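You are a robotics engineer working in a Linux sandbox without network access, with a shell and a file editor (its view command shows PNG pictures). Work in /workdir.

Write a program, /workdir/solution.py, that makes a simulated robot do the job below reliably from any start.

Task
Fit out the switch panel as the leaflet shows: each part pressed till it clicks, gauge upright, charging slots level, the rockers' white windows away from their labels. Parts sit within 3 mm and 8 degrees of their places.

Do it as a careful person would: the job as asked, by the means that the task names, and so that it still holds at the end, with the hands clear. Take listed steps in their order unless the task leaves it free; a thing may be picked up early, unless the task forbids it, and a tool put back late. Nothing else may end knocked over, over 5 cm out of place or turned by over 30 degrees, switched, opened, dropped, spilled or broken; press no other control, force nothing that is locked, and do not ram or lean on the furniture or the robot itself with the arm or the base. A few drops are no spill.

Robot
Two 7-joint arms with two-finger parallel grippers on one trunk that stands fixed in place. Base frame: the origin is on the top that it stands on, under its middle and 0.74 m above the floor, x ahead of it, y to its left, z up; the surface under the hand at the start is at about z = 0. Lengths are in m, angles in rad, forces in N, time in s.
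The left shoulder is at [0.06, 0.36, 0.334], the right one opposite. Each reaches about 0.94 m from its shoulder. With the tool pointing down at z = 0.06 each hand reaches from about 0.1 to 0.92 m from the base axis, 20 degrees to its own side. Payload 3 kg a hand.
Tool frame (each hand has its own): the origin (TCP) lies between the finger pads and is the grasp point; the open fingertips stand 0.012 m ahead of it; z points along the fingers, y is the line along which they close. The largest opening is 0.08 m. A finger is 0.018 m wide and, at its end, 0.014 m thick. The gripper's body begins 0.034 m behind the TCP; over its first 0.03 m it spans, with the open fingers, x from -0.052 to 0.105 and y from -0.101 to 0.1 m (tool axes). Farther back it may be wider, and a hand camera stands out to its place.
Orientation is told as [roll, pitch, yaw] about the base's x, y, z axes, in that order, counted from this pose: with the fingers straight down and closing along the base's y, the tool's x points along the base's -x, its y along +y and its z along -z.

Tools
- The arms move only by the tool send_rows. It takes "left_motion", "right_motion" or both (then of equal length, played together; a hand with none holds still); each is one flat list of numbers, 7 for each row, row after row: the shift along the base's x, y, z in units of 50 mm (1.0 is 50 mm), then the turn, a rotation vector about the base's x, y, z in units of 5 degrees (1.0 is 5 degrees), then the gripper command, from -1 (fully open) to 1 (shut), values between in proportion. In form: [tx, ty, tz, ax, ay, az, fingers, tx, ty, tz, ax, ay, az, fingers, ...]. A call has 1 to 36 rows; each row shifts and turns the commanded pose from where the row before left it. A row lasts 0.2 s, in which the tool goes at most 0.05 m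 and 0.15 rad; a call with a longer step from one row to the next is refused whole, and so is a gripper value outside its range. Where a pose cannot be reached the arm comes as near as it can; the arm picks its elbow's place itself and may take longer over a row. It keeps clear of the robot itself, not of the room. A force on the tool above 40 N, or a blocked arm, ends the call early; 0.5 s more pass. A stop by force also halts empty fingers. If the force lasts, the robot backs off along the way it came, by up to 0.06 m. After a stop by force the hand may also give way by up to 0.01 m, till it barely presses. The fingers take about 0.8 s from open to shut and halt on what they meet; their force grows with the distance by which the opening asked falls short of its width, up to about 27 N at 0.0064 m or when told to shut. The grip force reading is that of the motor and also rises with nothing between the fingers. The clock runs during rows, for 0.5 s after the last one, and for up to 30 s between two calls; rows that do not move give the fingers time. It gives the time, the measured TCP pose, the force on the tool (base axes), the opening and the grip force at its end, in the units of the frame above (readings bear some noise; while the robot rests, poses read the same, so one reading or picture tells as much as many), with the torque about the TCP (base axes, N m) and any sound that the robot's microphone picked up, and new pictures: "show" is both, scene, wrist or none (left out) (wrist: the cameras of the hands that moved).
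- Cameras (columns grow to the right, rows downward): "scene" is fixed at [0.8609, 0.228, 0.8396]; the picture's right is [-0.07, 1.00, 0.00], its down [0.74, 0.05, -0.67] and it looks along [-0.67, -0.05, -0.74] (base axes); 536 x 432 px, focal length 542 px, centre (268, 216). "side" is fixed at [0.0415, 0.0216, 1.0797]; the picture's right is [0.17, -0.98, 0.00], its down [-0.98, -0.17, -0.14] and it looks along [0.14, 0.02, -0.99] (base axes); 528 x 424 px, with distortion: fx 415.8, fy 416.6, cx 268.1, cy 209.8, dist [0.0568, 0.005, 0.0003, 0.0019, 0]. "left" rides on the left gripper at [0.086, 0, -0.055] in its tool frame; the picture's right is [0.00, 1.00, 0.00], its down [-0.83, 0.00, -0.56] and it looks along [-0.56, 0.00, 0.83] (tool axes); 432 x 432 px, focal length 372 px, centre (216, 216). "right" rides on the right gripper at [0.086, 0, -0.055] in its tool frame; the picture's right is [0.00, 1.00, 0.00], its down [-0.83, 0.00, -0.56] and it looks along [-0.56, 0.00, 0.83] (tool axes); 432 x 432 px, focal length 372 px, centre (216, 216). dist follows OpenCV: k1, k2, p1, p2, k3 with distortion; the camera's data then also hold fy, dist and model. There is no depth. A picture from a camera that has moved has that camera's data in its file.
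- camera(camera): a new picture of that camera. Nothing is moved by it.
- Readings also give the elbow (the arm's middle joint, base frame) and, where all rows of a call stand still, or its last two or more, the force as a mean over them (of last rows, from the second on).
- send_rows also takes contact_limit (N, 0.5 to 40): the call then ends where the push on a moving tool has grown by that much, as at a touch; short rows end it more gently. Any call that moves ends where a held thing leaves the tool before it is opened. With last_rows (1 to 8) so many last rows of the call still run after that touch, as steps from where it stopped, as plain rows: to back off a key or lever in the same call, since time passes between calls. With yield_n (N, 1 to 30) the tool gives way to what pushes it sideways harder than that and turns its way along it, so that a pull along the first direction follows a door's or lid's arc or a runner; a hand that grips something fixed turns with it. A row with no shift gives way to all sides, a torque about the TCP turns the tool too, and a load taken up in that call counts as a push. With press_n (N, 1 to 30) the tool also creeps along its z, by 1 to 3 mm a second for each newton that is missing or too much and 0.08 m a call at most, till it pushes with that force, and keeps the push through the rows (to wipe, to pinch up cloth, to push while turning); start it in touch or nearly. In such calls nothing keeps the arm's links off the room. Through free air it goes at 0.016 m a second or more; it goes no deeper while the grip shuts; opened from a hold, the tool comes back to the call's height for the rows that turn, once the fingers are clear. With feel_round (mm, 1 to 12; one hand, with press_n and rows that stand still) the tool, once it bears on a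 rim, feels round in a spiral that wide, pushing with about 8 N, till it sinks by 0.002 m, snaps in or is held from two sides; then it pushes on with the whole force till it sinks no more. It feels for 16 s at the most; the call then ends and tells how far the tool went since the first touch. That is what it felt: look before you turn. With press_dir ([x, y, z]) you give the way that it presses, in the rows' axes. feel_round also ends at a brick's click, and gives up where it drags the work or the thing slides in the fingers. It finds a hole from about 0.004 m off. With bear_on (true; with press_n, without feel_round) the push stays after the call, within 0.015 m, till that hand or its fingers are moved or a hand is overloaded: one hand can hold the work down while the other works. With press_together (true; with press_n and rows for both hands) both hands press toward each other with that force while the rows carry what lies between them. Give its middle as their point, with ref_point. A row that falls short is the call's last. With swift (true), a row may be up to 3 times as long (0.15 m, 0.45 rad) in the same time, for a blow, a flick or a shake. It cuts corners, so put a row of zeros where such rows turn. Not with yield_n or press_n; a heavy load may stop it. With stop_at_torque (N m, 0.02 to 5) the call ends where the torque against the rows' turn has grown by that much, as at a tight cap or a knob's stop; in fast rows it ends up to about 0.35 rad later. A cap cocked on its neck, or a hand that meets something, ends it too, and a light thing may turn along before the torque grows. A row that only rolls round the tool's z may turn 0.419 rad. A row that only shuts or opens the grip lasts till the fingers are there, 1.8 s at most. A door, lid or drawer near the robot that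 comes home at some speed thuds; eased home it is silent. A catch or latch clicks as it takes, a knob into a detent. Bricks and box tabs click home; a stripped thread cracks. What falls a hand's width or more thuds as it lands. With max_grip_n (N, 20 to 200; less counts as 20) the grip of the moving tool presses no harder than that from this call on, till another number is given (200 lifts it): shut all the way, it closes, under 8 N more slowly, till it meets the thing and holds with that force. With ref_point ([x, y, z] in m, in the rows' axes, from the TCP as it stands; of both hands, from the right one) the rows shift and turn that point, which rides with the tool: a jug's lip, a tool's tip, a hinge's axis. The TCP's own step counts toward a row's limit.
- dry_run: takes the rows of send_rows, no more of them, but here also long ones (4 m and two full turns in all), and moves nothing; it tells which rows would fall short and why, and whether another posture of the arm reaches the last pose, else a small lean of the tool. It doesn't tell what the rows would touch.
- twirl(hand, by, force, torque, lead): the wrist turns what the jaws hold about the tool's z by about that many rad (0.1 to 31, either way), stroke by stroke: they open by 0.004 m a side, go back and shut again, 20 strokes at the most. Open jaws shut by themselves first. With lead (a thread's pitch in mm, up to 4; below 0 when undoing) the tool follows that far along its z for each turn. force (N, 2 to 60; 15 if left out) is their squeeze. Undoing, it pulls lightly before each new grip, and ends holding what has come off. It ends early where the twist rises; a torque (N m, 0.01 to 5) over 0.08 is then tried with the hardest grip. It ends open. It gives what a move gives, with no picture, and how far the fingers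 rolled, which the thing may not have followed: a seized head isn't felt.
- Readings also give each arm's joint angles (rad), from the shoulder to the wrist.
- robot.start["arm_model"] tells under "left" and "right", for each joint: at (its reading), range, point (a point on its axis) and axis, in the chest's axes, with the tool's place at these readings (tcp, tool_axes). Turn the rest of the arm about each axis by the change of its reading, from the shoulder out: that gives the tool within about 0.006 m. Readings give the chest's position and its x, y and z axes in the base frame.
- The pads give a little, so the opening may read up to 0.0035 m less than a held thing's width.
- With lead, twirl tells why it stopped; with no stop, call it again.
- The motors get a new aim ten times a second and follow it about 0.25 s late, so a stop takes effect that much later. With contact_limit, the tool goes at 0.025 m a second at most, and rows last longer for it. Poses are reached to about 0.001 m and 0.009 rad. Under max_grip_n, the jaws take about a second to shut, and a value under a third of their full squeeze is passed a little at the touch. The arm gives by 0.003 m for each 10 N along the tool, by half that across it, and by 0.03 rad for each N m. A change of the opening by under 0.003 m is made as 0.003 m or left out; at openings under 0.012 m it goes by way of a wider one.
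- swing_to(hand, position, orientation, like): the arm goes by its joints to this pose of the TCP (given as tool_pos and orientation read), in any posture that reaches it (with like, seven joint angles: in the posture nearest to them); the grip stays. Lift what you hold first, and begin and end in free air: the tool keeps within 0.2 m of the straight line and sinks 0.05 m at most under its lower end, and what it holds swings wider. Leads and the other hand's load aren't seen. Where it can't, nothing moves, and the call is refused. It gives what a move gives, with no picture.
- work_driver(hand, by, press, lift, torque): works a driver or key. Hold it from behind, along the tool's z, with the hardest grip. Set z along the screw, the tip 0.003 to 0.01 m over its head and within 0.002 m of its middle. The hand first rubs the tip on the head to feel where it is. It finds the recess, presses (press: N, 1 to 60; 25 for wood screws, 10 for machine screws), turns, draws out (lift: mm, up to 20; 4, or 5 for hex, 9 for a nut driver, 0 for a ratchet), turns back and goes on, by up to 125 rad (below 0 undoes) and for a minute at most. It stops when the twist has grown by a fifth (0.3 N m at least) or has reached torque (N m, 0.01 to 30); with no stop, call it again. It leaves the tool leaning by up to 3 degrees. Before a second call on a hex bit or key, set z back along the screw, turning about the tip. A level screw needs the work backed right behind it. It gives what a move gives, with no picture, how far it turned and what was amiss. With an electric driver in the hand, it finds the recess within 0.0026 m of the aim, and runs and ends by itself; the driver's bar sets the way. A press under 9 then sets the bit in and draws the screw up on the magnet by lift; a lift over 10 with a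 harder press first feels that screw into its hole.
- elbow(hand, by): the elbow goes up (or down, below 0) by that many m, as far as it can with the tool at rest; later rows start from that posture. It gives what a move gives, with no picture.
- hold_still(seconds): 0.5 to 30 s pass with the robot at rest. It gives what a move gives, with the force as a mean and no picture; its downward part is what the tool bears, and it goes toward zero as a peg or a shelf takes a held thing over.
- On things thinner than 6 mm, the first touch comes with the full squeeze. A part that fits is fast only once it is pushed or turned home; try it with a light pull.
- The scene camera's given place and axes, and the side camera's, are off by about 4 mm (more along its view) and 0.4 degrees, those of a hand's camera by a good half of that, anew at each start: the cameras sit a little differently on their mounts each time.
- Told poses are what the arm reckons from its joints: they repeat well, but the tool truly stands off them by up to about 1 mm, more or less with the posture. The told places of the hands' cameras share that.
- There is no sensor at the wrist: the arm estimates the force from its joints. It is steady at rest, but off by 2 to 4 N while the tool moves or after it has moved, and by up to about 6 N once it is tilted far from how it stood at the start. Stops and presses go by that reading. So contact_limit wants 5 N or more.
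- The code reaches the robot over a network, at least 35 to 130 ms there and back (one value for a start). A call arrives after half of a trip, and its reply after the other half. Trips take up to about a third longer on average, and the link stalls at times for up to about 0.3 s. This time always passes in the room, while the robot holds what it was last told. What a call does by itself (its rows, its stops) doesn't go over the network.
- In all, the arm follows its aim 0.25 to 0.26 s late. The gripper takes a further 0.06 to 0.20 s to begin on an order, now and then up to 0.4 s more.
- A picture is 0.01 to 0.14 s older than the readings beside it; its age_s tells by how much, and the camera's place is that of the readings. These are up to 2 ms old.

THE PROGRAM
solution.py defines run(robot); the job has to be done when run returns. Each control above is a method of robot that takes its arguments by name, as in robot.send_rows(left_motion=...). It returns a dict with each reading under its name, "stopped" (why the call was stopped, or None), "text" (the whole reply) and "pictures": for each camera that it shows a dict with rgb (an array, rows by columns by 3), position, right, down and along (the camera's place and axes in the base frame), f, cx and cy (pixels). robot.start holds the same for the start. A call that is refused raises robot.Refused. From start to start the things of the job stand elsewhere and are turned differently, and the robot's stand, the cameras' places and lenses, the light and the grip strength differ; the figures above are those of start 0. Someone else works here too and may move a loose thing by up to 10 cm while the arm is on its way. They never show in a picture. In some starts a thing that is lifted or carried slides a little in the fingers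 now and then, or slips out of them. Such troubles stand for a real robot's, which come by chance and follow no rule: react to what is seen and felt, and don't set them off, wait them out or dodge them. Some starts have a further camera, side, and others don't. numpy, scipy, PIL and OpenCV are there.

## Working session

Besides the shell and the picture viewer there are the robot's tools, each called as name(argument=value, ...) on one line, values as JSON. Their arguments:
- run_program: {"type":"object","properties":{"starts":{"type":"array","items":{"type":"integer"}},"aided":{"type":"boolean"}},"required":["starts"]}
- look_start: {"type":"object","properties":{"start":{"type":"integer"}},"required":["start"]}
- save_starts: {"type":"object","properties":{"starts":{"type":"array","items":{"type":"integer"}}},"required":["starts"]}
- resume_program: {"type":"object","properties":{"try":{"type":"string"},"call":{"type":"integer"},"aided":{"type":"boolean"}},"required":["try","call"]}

Start 0 reads:
clock: 0.0
left_tool_pos: [0.4861, 0.4635, 0.2702]
left_orientation: [0.002, -0.001, 0.0]
left_contact_force: [0.0, 0.0, 0.0]
left_moment: [0.0, 0.0, 0.0]
left_width: 0.08
left_finger_force: 0.0
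left_joint angles: [-0.276, -0.248, 0.038, 2.515, 0.01, 0.873, -0.246]
left_elbow: [0.063, 0.3578, 0.661]
right_tool_pos: [0.5673, -0.0402, 0.285]
right_orientation: [0.0, 0.0, 0.002]
right_contact_force: [0.0, 0.0, 0.0]
right_moment: [0.0, 0.0, 0.0]
right_width: 0.08
right_finger_force: 0.0
right_joint angles: [0.482, 0.199, 0.084, 1.936, -0.019, 1.007, 0.574]
right_elbow: [0.1829, -0.287, 0.6281]
chest position: [0.0003, 0.0001, 0.3342]
chest axes: [[1.0, 0.0, 0.0], [0.0, 1.0, 0.0], [0.0, 0.0, 1.0]]
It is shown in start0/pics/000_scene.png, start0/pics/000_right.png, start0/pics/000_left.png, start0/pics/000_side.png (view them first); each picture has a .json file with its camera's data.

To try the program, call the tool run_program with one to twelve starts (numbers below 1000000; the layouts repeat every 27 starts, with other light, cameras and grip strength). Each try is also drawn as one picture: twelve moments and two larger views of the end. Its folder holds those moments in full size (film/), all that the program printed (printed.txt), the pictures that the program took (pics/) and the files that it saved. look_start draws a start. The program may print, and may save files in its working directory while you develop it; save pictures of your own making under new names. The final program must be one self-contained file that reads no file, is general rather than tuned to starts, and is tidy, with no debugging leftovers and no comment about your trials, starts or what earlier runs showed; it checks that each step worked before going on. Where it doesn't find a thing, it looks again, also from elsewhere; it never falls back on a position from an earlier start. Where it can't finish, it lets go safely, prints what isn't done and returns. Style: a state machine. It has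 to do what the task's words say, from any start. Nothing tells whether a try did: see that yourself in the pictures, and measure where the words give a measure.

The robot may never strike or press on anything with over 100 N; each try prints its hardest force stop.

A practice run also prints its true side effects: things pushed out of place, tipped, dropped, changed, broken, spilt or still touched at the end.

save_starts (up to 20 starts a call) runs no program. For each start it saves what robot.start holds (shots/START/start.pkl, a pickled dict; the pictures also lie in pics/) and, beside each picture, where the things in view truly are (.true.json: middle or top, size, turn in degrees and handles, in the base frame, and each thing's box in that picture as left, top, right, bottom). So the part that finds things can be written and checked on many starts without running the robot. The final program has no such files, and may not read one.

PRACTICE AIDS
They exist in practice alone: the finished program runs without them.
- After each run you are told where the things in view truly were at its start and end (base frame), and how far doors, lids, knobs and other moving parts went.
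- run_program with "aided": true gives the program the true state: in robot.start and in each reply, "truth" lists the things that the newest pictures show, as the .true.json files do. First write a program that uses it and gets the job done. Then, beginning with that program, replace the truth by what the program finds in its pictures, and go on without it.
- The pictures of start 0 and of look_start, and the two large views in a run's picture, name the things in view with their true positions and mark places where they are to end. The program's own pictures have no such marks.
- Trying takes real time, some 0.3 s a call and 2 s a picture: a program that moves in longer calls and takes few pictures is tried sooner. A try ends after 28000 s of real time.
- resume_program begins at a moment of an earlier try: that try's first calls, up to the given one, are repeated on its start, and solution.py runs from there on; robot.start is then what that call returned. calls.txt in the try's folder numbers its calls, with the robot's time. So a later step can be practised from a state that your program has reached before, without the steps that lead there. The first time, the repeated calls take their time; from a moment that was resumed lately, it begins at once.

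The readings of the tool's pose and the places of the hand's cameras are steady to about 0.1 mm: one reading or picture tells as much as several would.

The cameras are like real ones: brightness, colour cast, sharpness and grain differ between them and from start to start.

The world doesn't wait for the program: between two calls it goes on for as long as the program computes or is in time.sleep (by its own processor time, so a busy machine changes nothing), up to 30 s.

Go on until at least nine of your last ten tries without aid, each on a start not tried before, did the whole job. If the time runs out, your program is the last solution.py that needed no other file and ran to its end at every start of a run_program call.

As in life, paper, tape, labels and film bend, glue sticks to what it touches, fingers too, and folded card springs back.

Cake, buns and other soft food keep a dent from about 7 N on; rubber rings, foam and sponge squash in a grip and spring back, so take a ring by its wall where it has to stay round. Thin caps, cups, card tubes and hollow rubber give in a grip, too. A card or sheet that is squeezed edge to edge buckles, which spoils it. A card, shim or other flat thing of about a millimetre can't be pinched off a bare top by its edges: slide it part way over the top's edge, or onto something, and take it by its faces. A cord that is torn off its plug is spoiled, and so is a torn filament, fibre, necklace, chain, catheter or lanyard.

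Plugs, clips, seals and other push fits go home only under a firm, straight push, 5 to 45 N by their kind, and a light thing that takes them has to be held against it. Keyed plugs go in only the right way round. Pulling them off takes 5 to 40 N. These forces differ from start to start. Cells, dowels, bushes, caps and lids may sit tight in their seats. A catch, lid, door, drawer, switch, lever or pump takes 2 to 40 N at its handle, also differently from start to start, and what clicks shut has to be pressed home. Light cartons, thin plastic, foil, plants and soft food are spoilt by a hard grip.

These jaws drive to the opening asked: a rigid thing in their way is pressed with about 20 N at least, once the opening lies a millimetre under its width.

```bash
cd /workdir; ls -laR . | head -60; for f in start0/pics/*.json; do echo $f; cat $f; echo; done
```

```text
.:
total 16
drwxr-xr-x  4 agent agent 4096 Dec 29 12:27 .
drwxr-xr-x 22 root  root  4096 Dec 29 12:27 ..
drwxr-xr-x  2 agent agent 4096 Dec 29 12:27 pics
drwxr-xr-x  3 agent agent 4096 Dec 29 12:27 start0

./pics:
total 8
drwxr-xr-x 2 agent agent 4096 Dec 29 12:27 .
drwxr-xr-x 4 agent agent 4096 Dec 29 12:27 ..

./start0:
total 12
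drwxr-xr-x 3 agent agent 4096 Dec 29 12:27 .
drwxr-xr-x 4 agent agent 4096 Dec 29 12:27 ..
drwxr-xr-x 2 agent agent 4096 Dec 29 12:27 pics

./start0/pics:
total 1140
drwxr-xr-x 2 agent agent   4096 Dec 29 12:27 .
drwxr-xr-x 3 agent agent   4096 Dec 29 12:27 ..
-rw-r--r-- 1 agent agent    193 Jan  1  1970 000_left.json
-rw-r--r-- 1 agent agent 251049 Jan  1  1970 000_left.png
-rw-r--r-- 1 agent agent    195 Jan  1  1970 000_right.json
-rw-r--r-- 1 agent agent 227260 Jan  1  1970 000_right.png
-rw-r--r-- 1 agent agent    197 Jan  1  1970 000_scene.json
-rw-r--r-- 1 agent agent 326525 Jan  1  1970 000_scene.png
-rw-r--r-- 1 agent agent    272 Jan  1  1970 000_side.json
-rw-r--r-- 1 agent agent 328287 Jan  1  1970 000_side.png
start0/pics/000_left.json
{"position": [0.3995, 0.4639, 0.325], "right": [-0.001, 1.0, 0.0013], "down": [0.8257, 0.0001, 0.5641], "along": [0.5641, 0.0016, -0.8257], "f": 371.5, "cx": 216.0, "cy": 216.0, "age_s": 0.027}
start0/pics/000_right.json
{"position": [0.4813, -0.0405, 0.3401], "right": [-0.0018, 1.0, 0.0003], "down": [0.8263, 0.0014, 0.5631], "along": [0.5631, 0.0012, -0.8263], "f": 371.5, "cx": 216.0, "cy": 216.0, "age_s": 0.03}
start0/pics/000_scene.json
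{"position": [0.8609, 0.228, 0.8396], "right": [-0.0729, 0.9973, 0.0], "down": [0.7418, 0.0542, -0.6685], "along": [-0.6667, -0.0487, -0.7437], "f": 541.5, "cx": 268.0, "cy": 216.0, "age_s": 0.075}
start0/pics/000_side.json
{"position": [0.0415, 0.0216, 1.0797], "right": [0.1727, -0.985, 0.0], "down": [-0.9755, -0.171, -0.1386], "along": [0.1365, 0.0239, -0.9904], "f": 415.8, "cx": 268.1, "cy": 209.8, "fy": 416.6, "dist": [0.0568, 0.005, 0.0003, 0.0019, 0], "model": "radial", "age_s": 0.058}
```

View /workdir/start0/pics/000_scene.png

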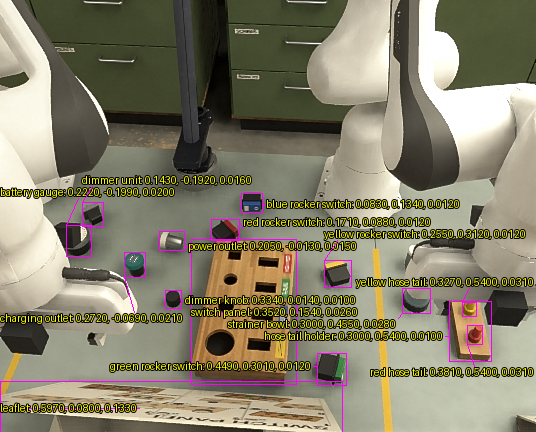

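View /workdir/start0/pics/000_right.png

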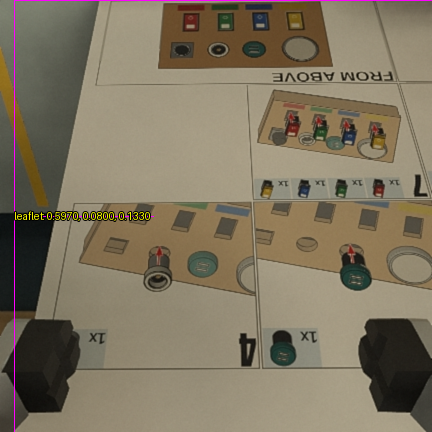

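View /workdir/start0/pics/000_left.png

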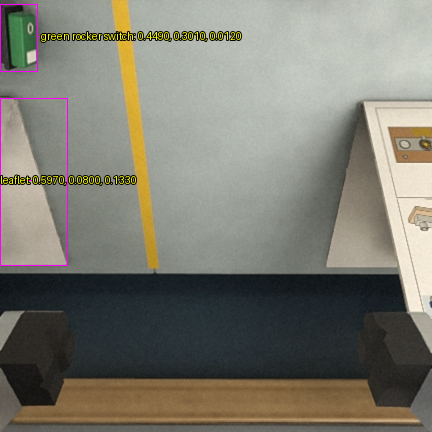

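View /workdir/start0/pics/000_side.png

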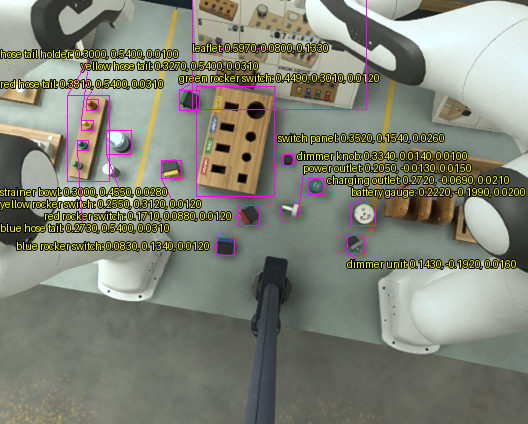

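save_starts(starts=[0,1,2,3,4,5,6,7,8,9,10,11,12,13,14,15,16,17,18,19])

```text
shots/0: start.pkl, pics/000_scene.true.json, pics/000_right.true.json, pics/000_left.true.json, pics/000_side.true.json
shots/1: start.pkl, pics/000_scene.true.json, pics/000_right.true.json, pics/000_left.true.json, pics/000_side.true.json
shots/2: start.pkl, pics/000_scene.true.json, pics/000_right.true.json, pics/000_left.true.json, pics/000_side.true.json
shots/3: start.pkl, pics/000_scene.true.json, pics/000_right.true.json, pics/000_left.true.json, pics/000_side.true.json
shots/4: start.pkl, pics/000_scene.true.json, pics/000_right.true.json, pics/000_left.true.json, pics/000_side.true.json
shots/5: start.pkl, pics/000_scene.true.json, pics/000_right.true.json, pics/000_left.true.json, pics/000_side.true.json
shots/6: start.pkl, pics/000_scene.true.json, pics/000_right.true.json, pics/000_left.true.json, pics/000_side.true.json
shots/7: start.pkl, pics/000_scene.true.json, pics/000_right.true.json, pics/000_left.true.json, pics/000_side.true.json
shots/8: start.pkl, pics/000_scene.true.json, pics/000_right.true.json, pics/000_left.true.json, pics/000_side.true.json
shots/9: start.pkl, pics/000_scene.true.json, pics/000_right.true.json, pics/000_left.true.json, pics/000_side.true.json
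shots/10: start.pkl, pics/000_scene.true.json, pics/000_right.true.json, pics/000_left.true.json, pics/000_side.true.json
shots/11: start.pkl, pics/000_scene.true.json, pics/000_right.true.json, pics/000_left.true.json, pics/000_side.true.json
shots/12: start.pkl, pics/000_scene.true.json, pics/000_right.true.json, pics/000_left.true.json, pics/000_side.true.json
shots/13: start.pkl, pics/000_scene.true.json, pics/000_right.true.json, pics/000_left.true.json, pics/000_side.true.json
shots/14: start.pkl, pics/000_scene.true.json, pics/000_right.true.json, pics/000_left.true.json, pics/000_side.true.json
shots/15: start.pkl, pics/000_scene.true.json, pics/000_right.true.json, pics/000_left.true.json, pics/000_side.true.json
shots/16: start.pkl, pics/000_scene.true.json, pics/000_right.true.json, pics/000_left.true.json, pics/000_side.true.json
shots/17: start.pkl, pics/000_scene.true.json, pics/000_right.true.json, pics/000_left.true.json, pics/000_side.true.json
shots/18: start.pkl, pics/000_scene.true.json, pics/000_right.true.json, pics/000_left.true.json, pics/000_side.true.json
shots/19: start.pkl, pics/000_scene.true.json, pics/000_right.true.json, pics/000_left.true.json, pics/000_side.true.json
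```

save_starts(starts=[20,21,22,23,24,25,26])

```text
shots/20: start.pkl, pics/000_scene.true.json, pics/000_right.true.json, pics/000_left.true.json, pics/000_side.true.json
shots/21: start.pkl, pics/000_scene.true.json, pics/000_right.true.json, pics/000_left.true.json, pics/000_side.true.json
shots/22: start.pkl, pics/000_scene.true.json, pics/000_right.true.json, pics/000_left.true.json, pics/000_side.true.json
shots/23: start.pkl, pics/000_scene.true.json, pics/000_right.true.json, pics/000_left.true.json, pics/000_side.true.json
shots/24: start.pkl, pics/000_scene.true.json, pics/000_right.true.json, pics/000_left.true.json, pics/000_side.true.json
shots/25: start.pkl, pics/000_scene.true.json, pics/000_right.true.json, pics/000_left.true.json, pics/000_side.true.json
shots/26: start.pkl, pics/000_scene.true.json, pics/000_right.true.json, pics/000_left.true.json, pics/000_side.true.json
```

```bash
cd /workdir; ls shots/0 shots/0/pics; cat shots/0/pics/000_side.true.json; echo; python3 -c "
import pickle
d=pickle.load(open('shots/0/start.pkl','rb'))
for k,v in d.items():
    if k=='pictures':
        for c,p in v.items(): print(c,{a:(b if a!='rgb' else b.shape) for a,b in p.items()})
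    else: print(k,repr(v))
"; nproc; free -g; python3 -V; pip list 2>/dev/null
```

```text
shots/0:
pics
start.pkl

shots/0/pics:
000_left.json
000_left.png
000_left.true.json
000_right.json
000_right.png
000_right.true.json
000_scene.json
000_scene.png
000_scene.true.json
000_side.json
000_side.png
000_side.true.json
{"time_s": 0.0, "things": [{"name": "switch panel", "centre": [0.352, 0.154, 0.026], "size": [0.26, 0.15, 0.051], "yaw": 179.0, "tilt": 0, "foot_top_z": [0.0, 0.051], "box": [196, 86, 274, 196]}, {"name": "battery gauge", "centre": [0.222, -0.199, 0.02], "size": [0.056, 0.056, 0.039], "yaw": -66.0, "tilt": 0, "foot_top_z": [0.0, 0.039], "box": [351, 203, 375, 225]}, {"name": "charging outlet", "centre": [0.272, -0.069, 0.021], "size": [0.036, 0.036, 0.041], "yaw": -17.0, "tilt": 0, "foot_top_z": [0.0, 0.041], "box": [308, 178, 323, 194]}, {"name": "power outlet", "centre": [0.205, -0.013, 0.015], "size": [0.033, 0.033, 0.041], "yaw": 84.0, "tilt": 82, "foot_top_z": [-0.004, 0.034], "box": [281, 203, 299, 217]}, {"name": "dimmer unit", "centre": [0.143, -0.192, 0.016], "size": [0.034, 0.034, 0.044], "yaw": 42.0, "tilt": 76, "foot_top_z": [-0.005, 0.038], "box": [347, 235, 364, 253]}, {"name": "dimmer knob", "centre": [0.334, 0.014, 0.01], "size": [0.026, 0.026, 0.02], "yaw": 48.0, "tilt": 0, "foot_top_z": [0.0, 0.02], "box": [283, 154, 293, 165]}, {"name": "yellow rocker switch", "centre": [0.255, 0.312, 0.012], "size": [0.026, 0.044, 0.041], "yaw": 22.0, "tilt": 84, "foot_top_z": [-0.003, 0.027], "box": [161, 160, 181, 178]}, {"name": "blue rocker switch", "centre": [0.083, 0.134, 0.012], "size": [0.026, 0.044, 0.041], "yaw": -175.0, "tilt": 84, "foot_top_z": [-0.003, 0.027], "box": [216, 237, 234, 255]}, {"name": "green rocker switch", "centre": [0.449, 0.301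, 0.012], "size": [0.026, 0.044, 0.041], "yaw": -103.0, "tilt": 84, "foot_top_z": [-0.003, 0.027], "box": [179, 90, 199, 110]}, {"name": "red rocker switch", "centre": [0.171, 0.088, 0.012], "size": [0.026, 0.044, 0.041], "yaw": -46.0, "tilt": 84, "foot_top_z": [-0.003, 0.027], "box": [238, 205, 259, 225]}, {"name": "leaflet", "centre": [0.597, 0.08, 0.133], "size": [0.42, 0.193, 0.265], "yaw": -90.0, "tilt": 0, "foot_top_z": [0.0, 0.265], "box": [192, -7, 366, 109]}, {"name": "red hose tail", "centre": [0.381, 0.54, 0.031], "size": [0.021, 0.021, 0.05], "yaw": -90.0, "tilt": 0, "foot_top_z": [0.006, 0.056], "box": [86, 99, 98, 110]}, {"name": "yellow hose tail", "centre": [0.327, 0.54, 0.031], "size": [0.021, 0.021, 0.05], "yaw": -90.0, "tilt": 0, "foot_top_z": [0.006, 0.056], "box": [81, 120, 93, 130]}, {"name": "strainer bowl", "centre": [0.3, 0.455, 0.028], "size": [0.048, 0.048, 0.055], "yaw": -90.0, "tilt": 0, "foot_top_z": [0.0, 0.055], "box": [106, 130, 131, 154]}, {"name": "hose tail holder", "centre": [0.3, 0.54, 0.01], "size": [0.05, 0.22, 0.02], "yaw": -90.0, "tilt": 0, "foot_top_z": [0.0, 0.02], "box": [67, 95, 109, 181]}, {"name": "blue hose tail", "centre": [0.273, 0.54, 0.031], "size": [0.021, 0.021, 0.05], "yaw": -90.0, "tilt": 0, "foot_top_z": [0.006, 0.056], "box": [77, 140, 88, 150]}]}
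stopped None
text 'clock: 0.0\nleft_tool_pos: [0.4861, 0.4635, 0.2702]\nleft_orientation: [0.002, -0.001, 0.0]\nleft_contact_force: [0.0, 0.0, 0.0]\nleft_moment: [0.0, 0.0, 0.0]\nleft_width: 0.08\nleft_finger_force: 0.0\nleft_joint angles: [-0.276, -0.248, 0.038, 2.515, 0.01, 0.873, -0.246]\nleft_elbow: [0.063, 0.3578, 0.661]\nright_tool_pos: [0.5673, -0.0402, 0.285]\nright_orientation: [0.0, 0.0, 0.002]\nright_contact_force: [0.0, 0.0, 0.0]\nright_moment: [0.0, 0.0, 0.0]\nright_width: 0.08\nright_finger_force: 0.0\nright_joint angles: [0.482, 0.199, 0.084, 1.936, -0.019, 1.007, 0.574]\nright_elbow: [0.1829, -0.287, 0.6281]\nchest position: [0.0003, 0.0001, 0.3342]\nchest axes: [[1.0, 0.0, 0.0], [0.0, 1.0, 0.0], [0.0, 0.0, 1.0]]'
clock 0.0
left_tool_pos [0.4861, 0.4635, 0.2702]
left_orientation [0.002, -0.001, 0.0]
left_contact_force [0.0, 0.0, 0.0]
left_moment [0.0, 0.0, 0.0]
left_width 0.08
left_finger_force 0.0
left_joint angles [-0.276, -0.248, 0.038, 2.515, 0.01, 0.873, -0.246]
left_elbow [0.063, 0.3578, 0.661]
right_tool_pos [0.5673, -0.0402, 0.285]
right_orientation [0.0, 0.0, 0.002]
right_contact_force [0.0, 0.0, 0.0]
right_moment [0.0, 0.0, 0.0]
right_width 0.08
right_finger_force 0.0
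right_joint angles [0.482, 0.199, 0.084, 1.936, -0.019, 1.007, 0.574]
right_elbow [0.1829, -0.287, 0.6281]
chest position [0.0003, 0.0001, 0.3342]
chest axes [[1.0, 0.0, 0.0], [0.0, 1.0, 0.0], [0.0, 0.0, 1.0]]
scene {'position': array([0.8609, 0.228 , 0.8396]), 'right': array([-0.0729,  0.9973,  0.    ]), 'down': array([ 0.7418,  0.0542, -0.6685]), 'along': array([-0.6667, -0.0487, -0.7437]), 'f': 541.5, 'cx': 268.0, 'cy': 216.0, 'age_s': 0.075, 'rgb': (432, 536, 3)}
right {'position': array([ 0.4813, -0.0405,  0.3401]), 'right': array([-1.8e-03,  1.0e+00,  3.0e-04]), 'down': array([0.8263, 0.0014, 0.5631]), 'along': array([ 0.5631,  0.0012, -0.8263]), 'f': 371.5, 'cx': 216.0, 'cy': 216.0, 'age_s': 0.03, 'rgb': (432, 432, 3)}
left {'position': array([0.3995, 0.4639, 0.325 ]), 'right': array([-0.001 ,  1.    ,  0.0013]), 'down': array([8.257e-01, 1.000e-04, 5.641e-01]), 'along': array([ 0.5641,  0.0016, -0.8257]), 'f': 371.5, 'cx': 216.0, 'cy': 216.0, 'age_s': 0.027, 'rgb': (432, 432, 3)}
side {'position': array([0.0415, 0.0216, 1.0797]), 'right': array([ 0.1727, -0.985 ,  0.    ]), 'down': array([-0.9755, -0.171 , -0.1386]), 'along': array([ 0.1365,  0.0239, -0.9904]), 'f': 415.8, 'cx': 268.1, 'cy': 209.8, 'fy': 416.6, 'dist': array([0.0568, 0.005 , 0.0003, 0.0019, 0.    ]), 'model': 'radial', 'age_s': 0.058, 'rgb': (424, 528, 3)}
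arm_model {'left': {'at': [-0.27646, -0.24731, 0.03752, 2.51572, 0.01117, 0.87179, -0.24662], 'range': [[-2.86234, 2.86234], [-1.72788, 1.72788], [-2.86234, 2.86234], [0.10472, 3.03687], [-2.86234, 2.86234], [-0.57596, 3.12414], [-3.64774, 2.07694]], 'point': [[0.06, 0.36, 0.0], [0.06, 0.36, 0.0], [-0.0144, 0.3389, 0.3064], [0.0633, 0.3577, 0.3266], [0.4003, 0.4419, 0.1431], [0.4003, 0.4419, 0.1431], [0.4857, 0.4635, 0.0362]], 'axis': [[0.0, 0.0, -1.0], [-0.2729, 0.962, 0.0], [0.2355, 0.0668, -0.9696], [-0.2376, 0.9713, 0.0092], [-0.7429, -0.1878, 0.6425], [-0.2446, 0.9696, 0.0006], [-0.0011, -0.0009, 1.0]], 'slides': [False, False, False, False, False, False, False], 'tcp': [0.4858, 0.4636, -0.0638], 'tool_axes': [[-1.0, -0.0005, -0.0011], [-0.0005, 1.0, 0.0009], [0.0011, 0.0009, -1.0]]}, 'right': {'at': [0.48241, 0.19897, 0.08447, 1.93609, -0.01972, 1.00758, 0.57421], 'range': [[-2.86234, 2.86234], [-1.72788, 1.72788], [-2.86234, 2.86234], [0.10472, 3.03687], [-2.86234, 2.86234], [-0.57596, 3.12414], [-3.64774, 2.07694]], 'point': [[0.06, -0.36, 0.0], [0.06, -0.36, 0.0], [0.1153, -0.331, 0.3098], [0.1835, -0.2875, 0.2936], [0.4936, -0.0881, 0.1582], [0.4936, -0.0881, 0.1582], [0.5674, -0.0402, 0.0512]], 'axis': [[0.0, 0.0, 1.0], [-0.4639, 0.8859, 0.0], [0.175, 0.0917, 0.9803], [-0.5355, 0.8443, 0.0167], [0.7091, 0.4603, -0.5342], [-0.5445, 0.8388, 0.0], [-0.0002, -0.0001, -1.0]], 'slides': [False, False, False, False, False, False, False], 'tcp': [0.5674, -0.0402, -0.0488], 'tool_axes': [[-1.0, -0.0016, 0.0002], [-0.0016, 1.0, -0.0001], [-0.0002, -0.0001, -1.0]]}}
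2
               total        used        free      shared  buff/cache   available
Mem:               3           0           3           0           0           3
Swap:              0           0           0
Python 3.13.15
```

```bash
cd /workdir; python3 -c "
import cv2, scipy, numpy, PIL; print(cv2.__version__, scipy.__version__, numpy.__version__, PIL.__version__)
"; python3 -c "import matplotlib" ; python3 -c "import sklearn"; python3 -c "import torch"; python3 -c "import numba"; which gcc g++ cc
cat > truthtab.py <<'E'
import json,glob
for s in range(27):
    th={}
    for f in glob.glob(f'shots/{s}/pics/*.true.json'):
        for t in json.load(open(f))['things']: th[t['name']]=t
    import pickle
    d=pickle.load(open(f'shots/{s}/start.pkl','rb'))
    print('--',s,list(d['pictures']),d['left_tool_pos'],d['right_tool_pos'], d['chest position'])
    for n,t in sorted(th.items()):
        print('   ',n,t['centre'],t['size'],t['yaw'],t['tilt'],{k:v for k,v in t.items() if k not in('name','centre','size','yaw','tilt','box','foot_top_z')} or '')
E
python3 truthtab.py | head -150
```

```text
4.12.0 1.16.1 2.3.5 12.3.0
-- 0 ['scene', 'right', 'left', 'side'] [0.4861, 0.4635, 0.2702] [0.5673, -0.0402, 0.285] [0.0003, 0.0001, 0.3342]
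    battery gauge [0.222, -0.199, 0.02] [0.056, 0.056, 0.039] -66.0 0 
    blue hose tail [0.273, 0.54, 0.031] [0.021, 0.021, 0.05] -90.0 0 
    blue rocker switch [0.083, 0.134, 0.012] [0.026, 0.044, 0.041] -175.0 84 
    charging outlet [0.272, -0.069, 0.021] [0.036, 0.036, 0.041] -17.0 0 
    dimmer knob [0.334, 0.014, 0.01] [0.026, 0.026, 0.02] 48.0 0 
    dimmer unit [0.143, -0.192, 0.016] [0.034, 0.034, 0.044] 42.0 76 
    green rocker switch [0.449, 0.301, 0.012] [0.026, 0.044, 0.041] -103.0 84 
    hose tail holder [0.3, 0.54, 0.01] [0.05, 0.22, 0.02] -90.0 0 
    leaflet [0.597, 0.08, 0.133] [0.42, 0.193, 0.265] -90.0 0 
    power outlet [0.205, -0.013, 0.015] [0.033, 0.033, 0.041] 84.0 82 
    red hose tail [0.381, 0.54, 0.031] [0.021, 0.021, 0.05] -90.0 0 
    red rocker switch [0.171, 0.088, 0.012] [0.026, 0.044, 0.041] -46.0 84 
    strainer bowl [0.3, 0.455, 0.028] [0.048, 0.048, 0.055] -90.0 0 
    switch panel [0.352, 0.154, 0.026] [0.26, 0.15, 0.051] 179.0 0 
    yellow hose tail [0.327, 0.54, 0.031] [0.021, 0.021, 0.05] -90.0 0 
    yellow rocker switch [0.255, 0.312, 0.012] [0.026, 0.044, 0.041] 22.0 84 
-- 1 ['scene', 'right', 'left', 'side'] [0.6164, 0.1383, 0.3397] [0.4739, -0.2565, 0.3586] [-0.0, -0.0001, 0.334]
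    battery gauge [0.296, -0.349, 0.02] [0.056, 0.056, 0.039] 100.0 0 
    blue rocker switch [0.196, 0.145, 0.012] [0.026, 0.044, 0.041] -2.0 84 
    charging outlet [0.199, -0.274, 0.021] [0.036, 0.036, 0.041] -29.0 0 
    dimmer knob [0.399, -0.305, 0.01] [0.026, 0.026, 0.02] 2.0 0 
    dimmer unit [0.33, -0.258, 0.016] [0.034, 0.034, 0.044] 111.0 76 
    green rocker switch [0.47, 0.188, 0.012] [0.026, 0.044, 0.041] 33.0 84 
    heat gun [0.892, -0.107, 0.193] [0.215, 0.148, 0.066] 82.0 0 
    leaflet [0.57, -0.082, 0.133] [0.42, 0.193, 0.265] -84.0 0 
    power outlet [0.437, -0.41, 0.015] [0.033, 0.033, 0.041] -57.0 82 
    rack back board [0.39, -0.545, 0.049] [0.236, 0.007, 0.085] -90.0 0 
    rack upright [0.267, -0.48, 0.058] [0.009, 0.082, 0.101] -90.0 0 
    red rocker switch [0.354, 0.066, 0.012] [0.026, 0.044, 0.041] 152.0 84 
    switch panel [0.264, -0.104, 0.026] [0.26, 0.15, 0.051] -20.0 0 
    yellow rocker switch [0.308, 0.221, 0.012] [0.026, 0.044, 0.041] 137.0 84 
-- 2 ['scene', 'right', 'left', 'side'] [0.56, -0.0362, 0.2883] [0.4421, -0.4589, 0.3237] [0.0, 0.0002, 0.3339]
    back board holder [0.39, -0.545, 0.012] [0.16, 0.05, 0.024] -90.0 0 
    battery gauge [0.198, -0.354, 0.02] [0.056, 0.056, 0.039] -18.0 0 
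    blue rocker switch [0.328, 0.092, 0.012] [0.026, 0.044, 0.041] 162.0 84 
    charging outlet [0.446, -0.329, 0.021] [0.036, 0.036, 0.041] 113.0 0 
    dimmer knob [0.099, -0.229, 0.01] [0.026, 0.026, 0.02] -118.0 0 
    dimmer unit [0.299, -0.302, 0.016] [0.034, 0.034, 0.044] -124.0 76 
    green rocker switch [0.16, -0.09, 0.012] [0.026, 0.044, 0.041] 179.0 84 
    leaflet [0.577, -0.059, 0.133] [0.42, 0.193, 0.265] -86.0 0 
    power outlet [0.408, -0.115, 0.015] [0.033, 0.033, 0.041] -79.0 82 
    rack back board [0.39, -0.545, 0.049] [0.236, 0.007, 0.085] -90.0 0 
    rack upright [0.267, -0.532, 0.058] [0.009, 0.082, 0.101] -90.0 0 
    red rocker switch [0.391, 0.07, 0.012] [0.026, 0.044, 0.041] 178.0 84 
    switch panel [0.277, -0.089, 0.026] [0.26, 0.15, 0.051] -90.0 0 
    yellow rocker switch [0.252, 0.165, 0.012] [0.026, 0.044, 0.041] 139.0 84 
-- 3 ['scene', 'right', 'left', 'side'] [0.593, -0.0497, 0.3176] [0.4259, -0.5415, 0.3217] [-0.0002, 0.0001, 0.3342]
    battery gauge [0.121, -0.497, 0.02] [0.056, 0.056, 0.039] -25.0 0 
    blue rocker switch [0.131, -0.123, 0.012] [0.026, 0.044, 0.041] -162.0 84 
    charging outlet [0.16, -0.235, 0.021] [0.036, 0.036, 0.041] 139.0 0 
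    dimmer knob [0.426, -0.612, 0.01] [0.026, 0.026, 0.02] -84.0 0 
    dimmer unit [0.159, -0.599, 0.016] [0.034, 0.034, 0.044] -175.0 76 
    green rocker switch [0.284, -0.085, 0.012] [0.026, 0.044, 0.041] -103.0 84 Traceback (most recent call last):
  File "<string>", line 1, in <module>
    import matplotlib
ModuleNotFoundError: No module named 'matplotlib'
Traceback (most recent call last):
  File "<string>", line 1, in <module>
    import sklearn
ModuleNotFoundError: No module named 'sklearn'
Traceback (most recent call last):
  File "<string>", line 1, in <module>
    import torch
ModuleNotFoundError: No module named 'torch'
Traceback (most recent call last):
  File "<string>", line 1, in <module>
    import numba
ModuleNotFoundError: No module named 'numba'
which: no gcc in (/usr/local/sbin:/usr/local/bin:/usr/sbin:/usr/bin:/sbin:/bin)
which: no g++ in (/usr/local/sbin:/usr/local/bin:/usr/sbin:/usr/bin:/sbin:/bin)
which: no cc in (/usr/local/sbin:/usr/local/bin:/usr/sbin:/usr/bin:/sbin:/bin)
Traceback (most recent call last):
  File "/workdir/truthtab.py", line 10, in <module>
    print('   ',n,t['centre'],t['size'],t['yaw'],t['tilt'],{k:v for k,v in t.items() if k not in('name','centre','size','yaw','tilt','box','foot_top_z')} or '')
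                              ~^^^^^^^^
KeyError: 'size'
```

```bash
cd /workdir; cat > truthtab.py <<'E'
import json,glob,pickle
N=['switch panel','leaflet','battery gauge','charging outlet','power outlet','dimmer unit','dimmer knob','red rocker switch','green rocker switch','blue rocker switch','yellow rocker switch']
for s in range(27):
    th={}
    for f in glob.glob(f'shots/{s}/pics/*.true.json'):
        for t in json.load(open(f))['things']: th[t['name']]=t
    d=pickle.load(open(f'shots/{s}/start.pkl','rb'))
    print('--',s,len(d['pictures']),d['left_tool_pos'],d['right_tool_pos'], 'scene',d['pictures']['scene']['position'], 'side',d['pictures'].get('side',{}).get('position'))
    print('   ',' | '.join(f"{n.split()[0][:3]}{n.split()[-1][0]} {th[n]['centre'][0]:.2f},{th[n]['centre'][1]:.2f},{th[n].get('yaw'):.0f},t{th[n].get('tilt')}" if n in th else n+' MISSING' for n in N))
    print('    others:',[n for n in th if n not in N])
E
python3 truthtab.py
```

```text
-- 0 4 [0.4861, 0.4635, 0.2702] [0.5673, -0.0402, 0.285] scene [0.8609 0.228  0.8396] side [0.0415 0.0216 1.0797]
    swip 0.35,0.15,179,t0 | leal 0.60,0.08,-90,t0 | batg 0.22,-0.20,-66,t0 | chao 0.27,-0.07,-17,t0 | powo 0.20,-0.01,84,t82 | dimu 0.14,-0.19,42,t76 | dimk 0.33,0.01,48,t0 | reds 0.17,0.09,-46,t84 | gres 0.45,0.30,-103,t84 | blus 0.08,0.13,-175,t84 | yels 0.26,0.31,22,t84
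    others: ['red hose tail', 'yellow hose tail', 'strainer bowl', 'hose tail holder', 'blue hose tail']
-- 1 4 [0.6164, 0.1383, 0.3397] [0.4739, -0.2565, 0.3586] scene [ 0.0982 -0.7295  0.7729] side [0.0991 0.0217 1.0469]
    swip 0.26,-0.10,-20,t0 | leal 0.57,-0.08,-84,t0 | batg 0.30,-0.35,100,t0 | chao 0.20,-0.27,-29,t0 | powo 0.44,-0.41,-57,t82 | dimu 0.33,-0.26,111,t76 | dimk 0.40,-0.30,2,t0 | reds 0.35,0.07,152,t84 | gres 0.47,0.19,33,t84 | blus 0.20,0.14,-2,t84 | yels 0.31,0.22,137,t84
    others: ['rack upright', 'rack back board', 'heat gun']
-- 2 4 [0.56, -0.0362, 0.2883] [0.4421, -0.4589, 0.3237] scene [-0.1706  0.3299  0.7419] side [-0.1552 -0.15    1.3087]
    swip 0.28,-0.09,-90,t0 | leal 0.58,-0.06,-86,t0 | batg 0.20,-0.35,-18,t0 | chao 0.45,-0.33,113,t0 | powo 0.41,-0.12,-79,t82 | dimu 0.30,-0.30,-124,t76 | dimk 0.10,-0.23,-118,t0 | reds 0.39,0.07,178,t84 | gres 0.16,-0.09,179,t84 | blus 0.33,0.09,162,t84 | yels 0.25,0.17,139,t84
    others: ['rack back board', 'rack upright', 'back board holder']
-- 3 4 [0.593, -0.0497, 0.3176] [0.4259, -0.5415, 0.3217] scene [ 1.133  -1.0002  0.8093] side [ 0.0591 -0.1299  1.0617]
    swip 0.28,-0.32,-90,t0 | leal 0.60,-0.32,-90,t0 | batg 0.12,-0.50,-25,t0 | chao 0.16,-0.23,139,t0 | powo 0.43,-0.36,79,t82 | dimu 0.16,-0.60,-175,t76 | dimk 0.43,-0.61,-84,t0 | reds 0.35,-0.51,126,t84 | gres 0.28,-0.09,-103,t84 | blus 0.13,-0.12,-162,t84 | yels 0.43,-0.28,149,t84
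    others: ['heat gun cord', 'heat gun plug', 'rack upright', 'multimeter']
-- 4 4 [0.417, 0.5267, 0.3542] [0.576, 0.0405, 0.3339] scene [-0.1222 -0.2763  0.8017] side [-0.1173  0.0241  1.3275]
    swip 0.28,0.17,-88,t0 | leal 0.60,0.18,-90,t0 | batg 0.43,0.18,93,t0 | chao 0.18,-0.03,-15,t0 | powo 0.27,-0.03,-180,t82 | dimu 0.45,0.07,158,t76 | dimk 0.34,-0.12,-138,t0 | reds 0.35,0.37,63,t84 | gres 0.09,0.12,12,t84 | blus 0.09,0.20,59,t84 | yels 0.42,0.28,45,t84
    others: ['red hose tail', 'strainer bowl', 'yellow hose tail', 'bench rag', 'hose tail holder']
-- 5 4 [0.537, 0.2248, 0.3535] [0.5714, -0.3451, 0.3616] scene [ 0.4099 -0.8239  0.7024] side [-0.0256  0.0027  1.0192]
    swip 0.29,-0.13,-1,t0 | leal 0.56,-0.03,-89,t0 | batg 0.47,-0.30,-6,t0 | chao 0.32,0.10,-150,t0 | powo 0.30,-0.35,131,t82 | dimu 0.46,-0.40,122,t76 | dimk 0.29,0.03,177,t0 | reds 0.42,0.18,-22,t84 | gres 0.10,0.21,58,t84 | blus 0.23,0.00,-34,t84 | yels 0.35,0.19,169,t84
    others: ['heat gun switch', 'bench rag', 'red hose tail', 'strainer bowl', 'rack back board']
-- 6 4 [0.5415, 0.2606, 0.3585] [0.5974, -0.21, 0.3512] scene [ 0.3198 -0.7912  0.6165] side [-0.0587  0.1616  1.0072]
    swip 0.27,-0.01,-90,t0 | leal 0.59,0.03,-89,t0 | batg 0.27,-0.26,107,t0 | chao 0.14,0.07,-22,t0 | powo 0.43,-0.05,26,t82 | dimu 0.20,-0.28,-67,t76 | dimk 0.40,-0.27,-89,t0 | reds 0.39,0.01,-10,t84 | gres 0.20,0.18,-88,t84 | blus 0.37,-0.20,-147,t84 | yels 0.21,0.25,166,t84
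    others: ['bench rag', 'heat gun', 'red hose tail', 'strainer bowl', 'yellow hose tail']
-- 7 4 [0.5339, 0.2384, 0.3409] [0.4543, -0.1707, 0.2638] scene [0.0874 0.6542 0.7022] side [-0.0162 -0.118   0.9693]
    swip 0.23,-0.04,10,t0 | leal 0.59,0.01,-93,t0 | batg 0.13,-0.21,-127,t0 | chao 0.42,-0.18,-59,t0 | powo 0.36,-0.19,90,t82 | dimu 0.41,-0.06,124,t76 | dimk 0.42,-0.25,-140,t0 | reds 0.29,0.27,-147,t84 | gres 0.43,0.27,55,t84 | blus 0.15,0.23,161,t84 | yels 0.25,0.16,114,t84
    others: ['rack upright', 'rack back board', 'back board holder']
-- 8 4 [0.3619, 0.4357, 0.2707] [0.5418, 0.0271, 0.3355] scene [ 0.565  -0.3552  0.7957] side [-0.962   2.364   1.1564]
    swip 0.28,0.13,-177,t0 | leal 0.57,0.05,-87,t0 | batg 0.37,-0.09,114,t0 | chao 0.18,-0.13,-161,t0 | powo 0.36,-0.17,120,t82 | dimu 0.10,0.06,-81,t76 | dimk 0.38,0.01,-71,t0 | reds 0.23,0.38,26,t84 | gres 0.37,0.28,-96,t84 | blus 0.41,0.35,-147,t84 | yels 0.27,0.26,173,t84
    others: ['strainer bowl', 'red hose tail', 'yellow hose tail', 'blue hose tail', 'strainer screen']
-- 9 4 [0.5608, 0.1082, 0.3462] [0.4209, -0.316, 0.3005] scene [ 0.8447 -0.4332  0.6712] side [-0.0014  0.0712  1.0375]
    swip 0.27,-0.01,-90,t0 | leal 0.58,0.08,-85,t0 | batg 0.31,-0.21,10,t0 | chao 0.45,-0.35,-97,t0 | powo 0.11,-0.04,138,t82 | dimu 0.45,-0.21,168,t76 | dimk 0.38,-0.17,7,t0 | reds 0.15,0.20,106,t84 | gres 0.40,0.08,-128,t84 | blus 0.26,0.22,169,t84 | yels 0.10,0.12,48,t84
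    others: ['heat gun plug', 'rack upright', 'rack back board']
-- 10 4 [0.5974, -0.0207, 0.3016] [0.3936, -0.4263, 0.2924] scene [-0.1978  0.3258  0.8833] side [-0.105   0.0079  1.4141]
    swip 0.29,-0.17,-80,t0 | leal 0.60,-0.12,-90,t0 | batg 0.23,-0.40,-92,t0 | chao 0.45,-0.25,-105,t0 | powo 0.31,-0.36,58,t82 | dimu 0.40,-0.35,-102,t76 | dimk 0.44,-0.42,-155,t0 | reds 0.20,0.02,17,t84 | gres 0.07,-0.11,86,t84 | blus 0.32,0.03,-26,t84 | yels 0.14,0.21,-11,t84
    others: ['rack upright', 'rack back board', 'back board holder']
-- 11 4 [0.5234, 0.3462, 0.2705] [0.5108, -0.13, 0.309] scene [1.000e-04 8.719e-01 3.302e-01] side [0.1645 0.0572 1.044 ]
    swip 0.21,0.04,177,t0 | leal 0.55,0.04,-90,t0 | batg 0.23,-0.14,2,t0 | chao 0.27,-0.21,-66,t0 | powo 0.36,-0.19,-79,t82 | dimu 0.35,-0.12,31,t76 | dimk 0.10,-0.08,-44,t0 | reds 0.25,0.34,85,t84 | gres 0.18,0.22,-83,t84 | blus 0.40,-0.01,-149,t84 | yels 0.31,0.22,-135,t84
    others: ['red hose tail', 'strainer bowl', 'yellow hose tail', 'hose tail holder', 'blue hose tail']
-- 12 4 [0.5396, 0.2575, 0.3158] [0.5913, -0.2915, 0.3593] scene [0.3301 0.6201 0.8012] side [0.0213 0.035  1.0732]
    swip 0.26,-0.04,87,t0 | leal 0.58,0.03,-88,t0 | batg 0.18,-0.27,114,t0 | chao 0.46,-0.35,66,t0 | powo 0.06,-0.12,-36,t82 | dimu 0.41,0.05,140,t76 | dimk 0.12,-0.08,-79,t0 | reds 0.40,-0.04,-158,t84 | gres 0.26,0.25,-68,t84 | blus 0.43,0.12,-136,t84 | yels 0.13,0.15,-138,t84
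    others: ['red hose tail', 'strainer bowl', 'yellow hose tail', 'multimeter', 'rack back board']
-- 13 4 [0.5353, 0.2557, 0.2896] [0.5521, -0.0885, 0.3262] scene [0.2257 0.6106 0.755 ] side [0.029  0.0904 0.9826]
    swip 0.27,-0.01,-90,t0 | leal 0.60,-0.01,-90,t0 | batg 0.27,-0.23,-9,t0 | chao 0.44,-0.14,82,t0 | powo 0.45,-0.22,-106,t82 | dimu 0.43,0.05,107,t76 | dimk 0.15,-0.25,-44,t0 | reds 0.44,-0.03,116,t84 | gres 0.39,0.17,104,t84 | blus 0.12,0.09,20,t84 | yels 0.24,0.25,102,t84
    others: ['red hose tail', 'strainer bowl', 'yellow hose tail', 'hose tail holder', 'blue hose tail']
-- 14 4 [0.5556, 0.2593, 0.303] [0.5116, -0.1864, 0.3361] scene [ 0.1919 -0.6428  0.7834] side [-0.0708 -0.0273  1.0161]
    swip 0.27,-0.01,-90,t0 | leal 0.57,-0.04,-95,t0 | batg 0.12,-0.08,-32,t0 | chao 0.33,-0.21,-98,t0 | powo 0.19,-0.22,32,t82 | dimu 0.18,-0.31,2,t76 | dimk 0.36,-0.31,127,t0 | reds 0.40,0.09,-159,t84 | gres 0.14,0.23,-165,t84 | blus 0.36,0.19,158,t84 | yels 0.42,0.32,72,t84
    others: ['red hose tail', 'strainer bowl', 'yellow hose tail', 'multimeter', 'rack upright']
-- 15 4 [0.5733, 0.1636, 0.317] [0.4598, -0.3192, 0.3184] scene [ 0.9501 -0.1093  0.6939] side [-0.0078 -0.1807  0.9901]
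    swip 0.20,-0.02,177,t0 | leal 0.59,-0.00,-89,t0 | batg 0.15,-0.23,-4,t0 | chao 0.32,-0.16,-15,t0 | powo 0.41,-0.22,64,t82 | dimu 0.24,-0.31,-78,t76 | dimk 0.43,-0.10,-170,t0 | reds 0.31,0.28,97,t84 | gres 0.12,0.12,68,t84 | blus 0.11,0.20,-75,t84 | yels 0.27,0.16,157,t84
    others: ['rack back board', 'rack upright', 'back board holder']
-- 16 4 [0.5006, 0.2244, 0.2616] [0.627, -0.2736, 0.3111] scene [0.3181 0.7737 0.7083] side [-0.1116 -0.0883  1.0575]
    swip 0.28,-0.06,-90,t0 | leal 0.57,-0.12,-91,t0 | batg 0.42,-0.08,-111,t0 | chao 0.10,-0.10,-131,t0 | powo 0.17,-0.26,-118,t82 | dimu 0.24,-0.30,164,t76 | dimk 0.41,-0.25,3,t0 | reds 0.40,0.02,-112,t84 | gres 0.28,0.29,173,t84 | blus 0.37,0.14,-1,t84 | yels 0.42,0.29,57,t84
    others: ['strainer bowl', 'red hose tail', 'yellow hose tail', 'hose tail holder', 'strainer screen']
-- 17 4 [0.427, 0.547, 0.3514] [0.4844, 0.031, 0.2733] scene [1.1004 0.7915 0.8397] side [-0.0225  0.0171  1.1029]
    swip 0.27,0.09,-90,t0 | leal 0.56,0.03,-80,t0 | batg 0.10,-0.05,-172,t0 | chao 0.39,0.22,-13,t0 | powo 0.37,-0.12,6,t82 | dimu 0.13,-0.18,2,t76 | dimk 0.34,-0.24,45,t0 | reds 0.30,0.32,143,t84 | gres 0.10,0.22,85,t84 | blus 0.11,0.07,128,t84 | yels 0.20,0.26,-60,t84
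    others: ['red hose tail', 'heat gun plug', 'yellow hose tail', 'blue hose tail', 'strainer bowl']
-- 18 4 [0.6357, 0.2514, 0.2741] [0.5279, -0.2103, 0.2873] scene [0.6402 0.6702 0.6407] side [-0.058   0.0015  1.0173]
    swip 0.20,-0.03,2,t0 | leal 0.58,0.04,-86,t0 | batg 0.25,-0.23,37,t0 | chao 0.41,-0.08,48,t0 | powo 0.12,-0.20,-154,t82 | dimu 0.45,-0.29,-73,t76 | dimk 0.24,-0.32,70,t0 | reds 0.13,0.22,8,t84 | gres 0.32,0.20,148,t84 | blus 0.21,0.27,177,t84 | yels 0.23,0.10,-76,t84
    others: ['rack upright', 'rack back board', 'red hose tail', 'back board holder']
-- 19 4 [0.5384, 0.206, 0.3546] [0.5633, -0.2152, 0.3168] scene [-0.1031 -0.0037  0.8866] side [ 0.2199 -0.1891  1.0378]
    swip 0.24,0.04,12,t0 | leal 0.57,0.06,-89,t0 | batg 0.09,-0.12,-109,t0 | chao 0.36,-0.16,6,t0 | powo 0.28,-0.11,129,t82 | dimu 0.19,-0.23,168,t76 | dimk 0.22,-0.29,-101,t0 | reds 0.43,-0.07,-53,t84 | gres 0.11,0.18,166,t84 | blus 0.38,0.19,-54,t84 | yels 0.26,0.21,112,t84
    others: ['heat gun', 'rack back board', 'rack upright', 'strainer bowl', 'red hose tail']
-- 20 4 [0.5541, 0.1902, 0.3242] [0.5424, -0.2032, 0.2921] scene [ 0.4357 -0.7375  0.5924] side [0.0456 0.7077 0.5196]
    swip 0.35,-0.09,-1,t0 | leal 0.60,-0.01,-90,t0 | batg 0.13,-0.06,136,t0 | chao 0.35,-0.31,-44,t0 | powo 0.24,-0.21,96,t82 | dimu 0.40,0.08,-95,t76 | dimk 0.44,-0.31,-91,t0 | reds 0.12,0.09,-145,t84 | gres 0.46,0.27,-126,t84 | blus 0.29,0.06,91,t84 | yels 0.30,0.13,-66,t84
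    others: ['rack upright', 'rack back board', 'strainer bowl', 'red hose tail']
-- 21 4 [0.5698, 0.1747, 0.3111] [0.482, -0.226, 0.3284] scene [0.2565 0.7664 0.7273] side [-0.0834  0.0765  1.0387]
    swip 0.20,-0.02,-17,t0 | leal 0.59,0.00,-91,t0 | batg 0.37,-0.21,167,t0 | chao 0.21,-0.17,0,t0 | powo 0.42,-0.14,91,t82 | dimu 0.12,-0.23,-140,t76 | dimk 0.41,-0.06,36,t0 | reds 0.40,0.33,63,t84 | gres 0.34,0.13,-74,t84 | blus 0.23,0.14,-132,t84 | yels 0.26,0.22,-5,t84
    others: ['rack upright', 'rack back board', 'back board holder']
-- 22 4 [0.5507, 0.1239, 0.2745] [0.4895, -0.3499, 0.2857] scene [ 0.2643 -0.9171  0.6999] side [ 0.0473 -0.0766  1.1314]
    swip 0.27,-0.12,-90,t0 | leal 0.59,-0.12,-90,t0 | batg 0.29,-0.35,-146,t0 | chao 0.12,-0.15,-145,t0 | powo 0.50,-0.44,39,t82 | dimu 0.39,-0.11,156,t76 | dimk 0.46,-0.35,122,t0 | reds 0.42,-0.20,118,t84 | gres 0.13,0.22,-67,t84 | blus 0.24,0.12,79,t84 | yels 0.36,0.07,9,t84
    others: ['rack upright', 'rack back board', 'red hose tail', 'strainer bowl']
-- 23 4 [0.5271, 0.3815, 0.3026] [0.574, -0.0842, 0.3193] scene [ 0.452  -0.5346  0.7527] side [0.0279 0.1083 0.994 ]
    swip 0.27,0.09,-90,t0 | leal 0.59,0.10,-90,t0 | batg 0.18,-0.14,96,t0 | chao 0.42,-0.00,-169,t0 | powo 0.22,-0.21,-177,t82 | dimu 0.43,-0.14,168,t76 | dimk 0.46,0.07,76,t0 | reds 0.13,-0.02,39,t84 | gres 0.41,0.23,-24,t84 | blus 0.26,0.36,81,t84 | yels 0.40,0.10,-83,t84
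    others: ['red hose tail', 'strainer bowl', 'yellow hose tail', 'hose tail holder', 'blue hose tail']
-- 24 4 [0.564, 0.2497, 0.3645] [0.6188, -0.2659, 0.2667] scene [0.3179 0.6076 0.7813] side [ 0.0515 -0.0928  1.0173]
    swip 0.24,-0.03,-173,t0 | leal 0.59,-0.02,-89,t0 | batg 0.04,-0.15,-70,t0 | chao 0.26,-0.17,-54,t0 | powo 0.20,-0.26,-88,t82 | dimu 0.44,-0.14,36,t76 | dimk 0.30,-0.29,-85,t0 | reds 0.35,-0.18,-126,t84 | gres 0.22,0.10,-17,t84 | blus 0.43,0.07,69,t84 | yels 0.38,0.15,-38,t84
    others: ['heat gun switch', 'bench rag', 'heat gun', 'red hose tail', 'rack back board']
-- 25 4 [0.5297, 0.3553, 0.2624] [0.5555, -0.0692, 0.3405] scene [ 0.1034 -0.6044  0.7207] side [0.0615 0.0963 1.03  ]
    swip 0.23,0.11,172,t0 | leal 0.59,0.07,-90,t0 | batg 0.29,-0.21,79,t0 | chao 0.46,-0.10,-41,t0 | powo 0.48,-0.22,5,t82 | dimu 0.30,-0.12,-77,t76 | dimk 0.33,-0.02,-84,t0 | reds 0.43,0.23,102,t84 | gres 0.27,0.28,-23,t84 | blus 0.29,0.34,-89,t84 | yels 0.43,0.14,-84,t84
    others: ['red hose tail', 'strainer bowl', 'yellow hose tail', 'hose tail holder', 'blue hose tail']
-- 26 4 [0.6325, -0.0607, 0.3004] [0.449, -0.537, 0.3458] scene [ 0.0373 -1.08    0.794 ] side [ 0.2382 -0.4441  1.1366]
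    swip 0.17,-0.64,-4,t0 | leal 0.56,-0.36,-88,t0 | batg 0.19,-0.49,-67,t0 | chao 0.49,-0.67,-58,t0 | powo 0.32,-0.36,-170,t82 | dimu 0.36,-0.53,29,t76 | dimk 0.36,-0.62,-137,t0 | reds 0.20,-0.16,4,t84 | gres 0.32,-0.18,-151,t84 | blus 0.13,-0.23,-63,t84 | yels 0.40,-0.35,-160,t84
    others: ['label printer cover', 'label printer', 'multimeter', 'heat gun plug', 'multimeter dial']
```

```bash
cd /workdir; mkdir -p v; python3 -c "
import cv2,numpy as np
for cam in ['scene','side']:
  for b in range(3):
    ims=[]
    for s in range(b*9,b*9+9):
        im=cv2.imread(f'shots/{s}/pics/000_{cam}.png'); im=cv2.resize(im,(536,432)); cv2.putText(im,str(s),(5,25),0,1,(0,255,255),2); ims.append(im)
    cv2.imwrite(f'v/{cam}{b}.png',np.vstack([np.hstack(ims[i*3:i*3+3]) for i in range(3)]))
"
```

```text
(no output)
```

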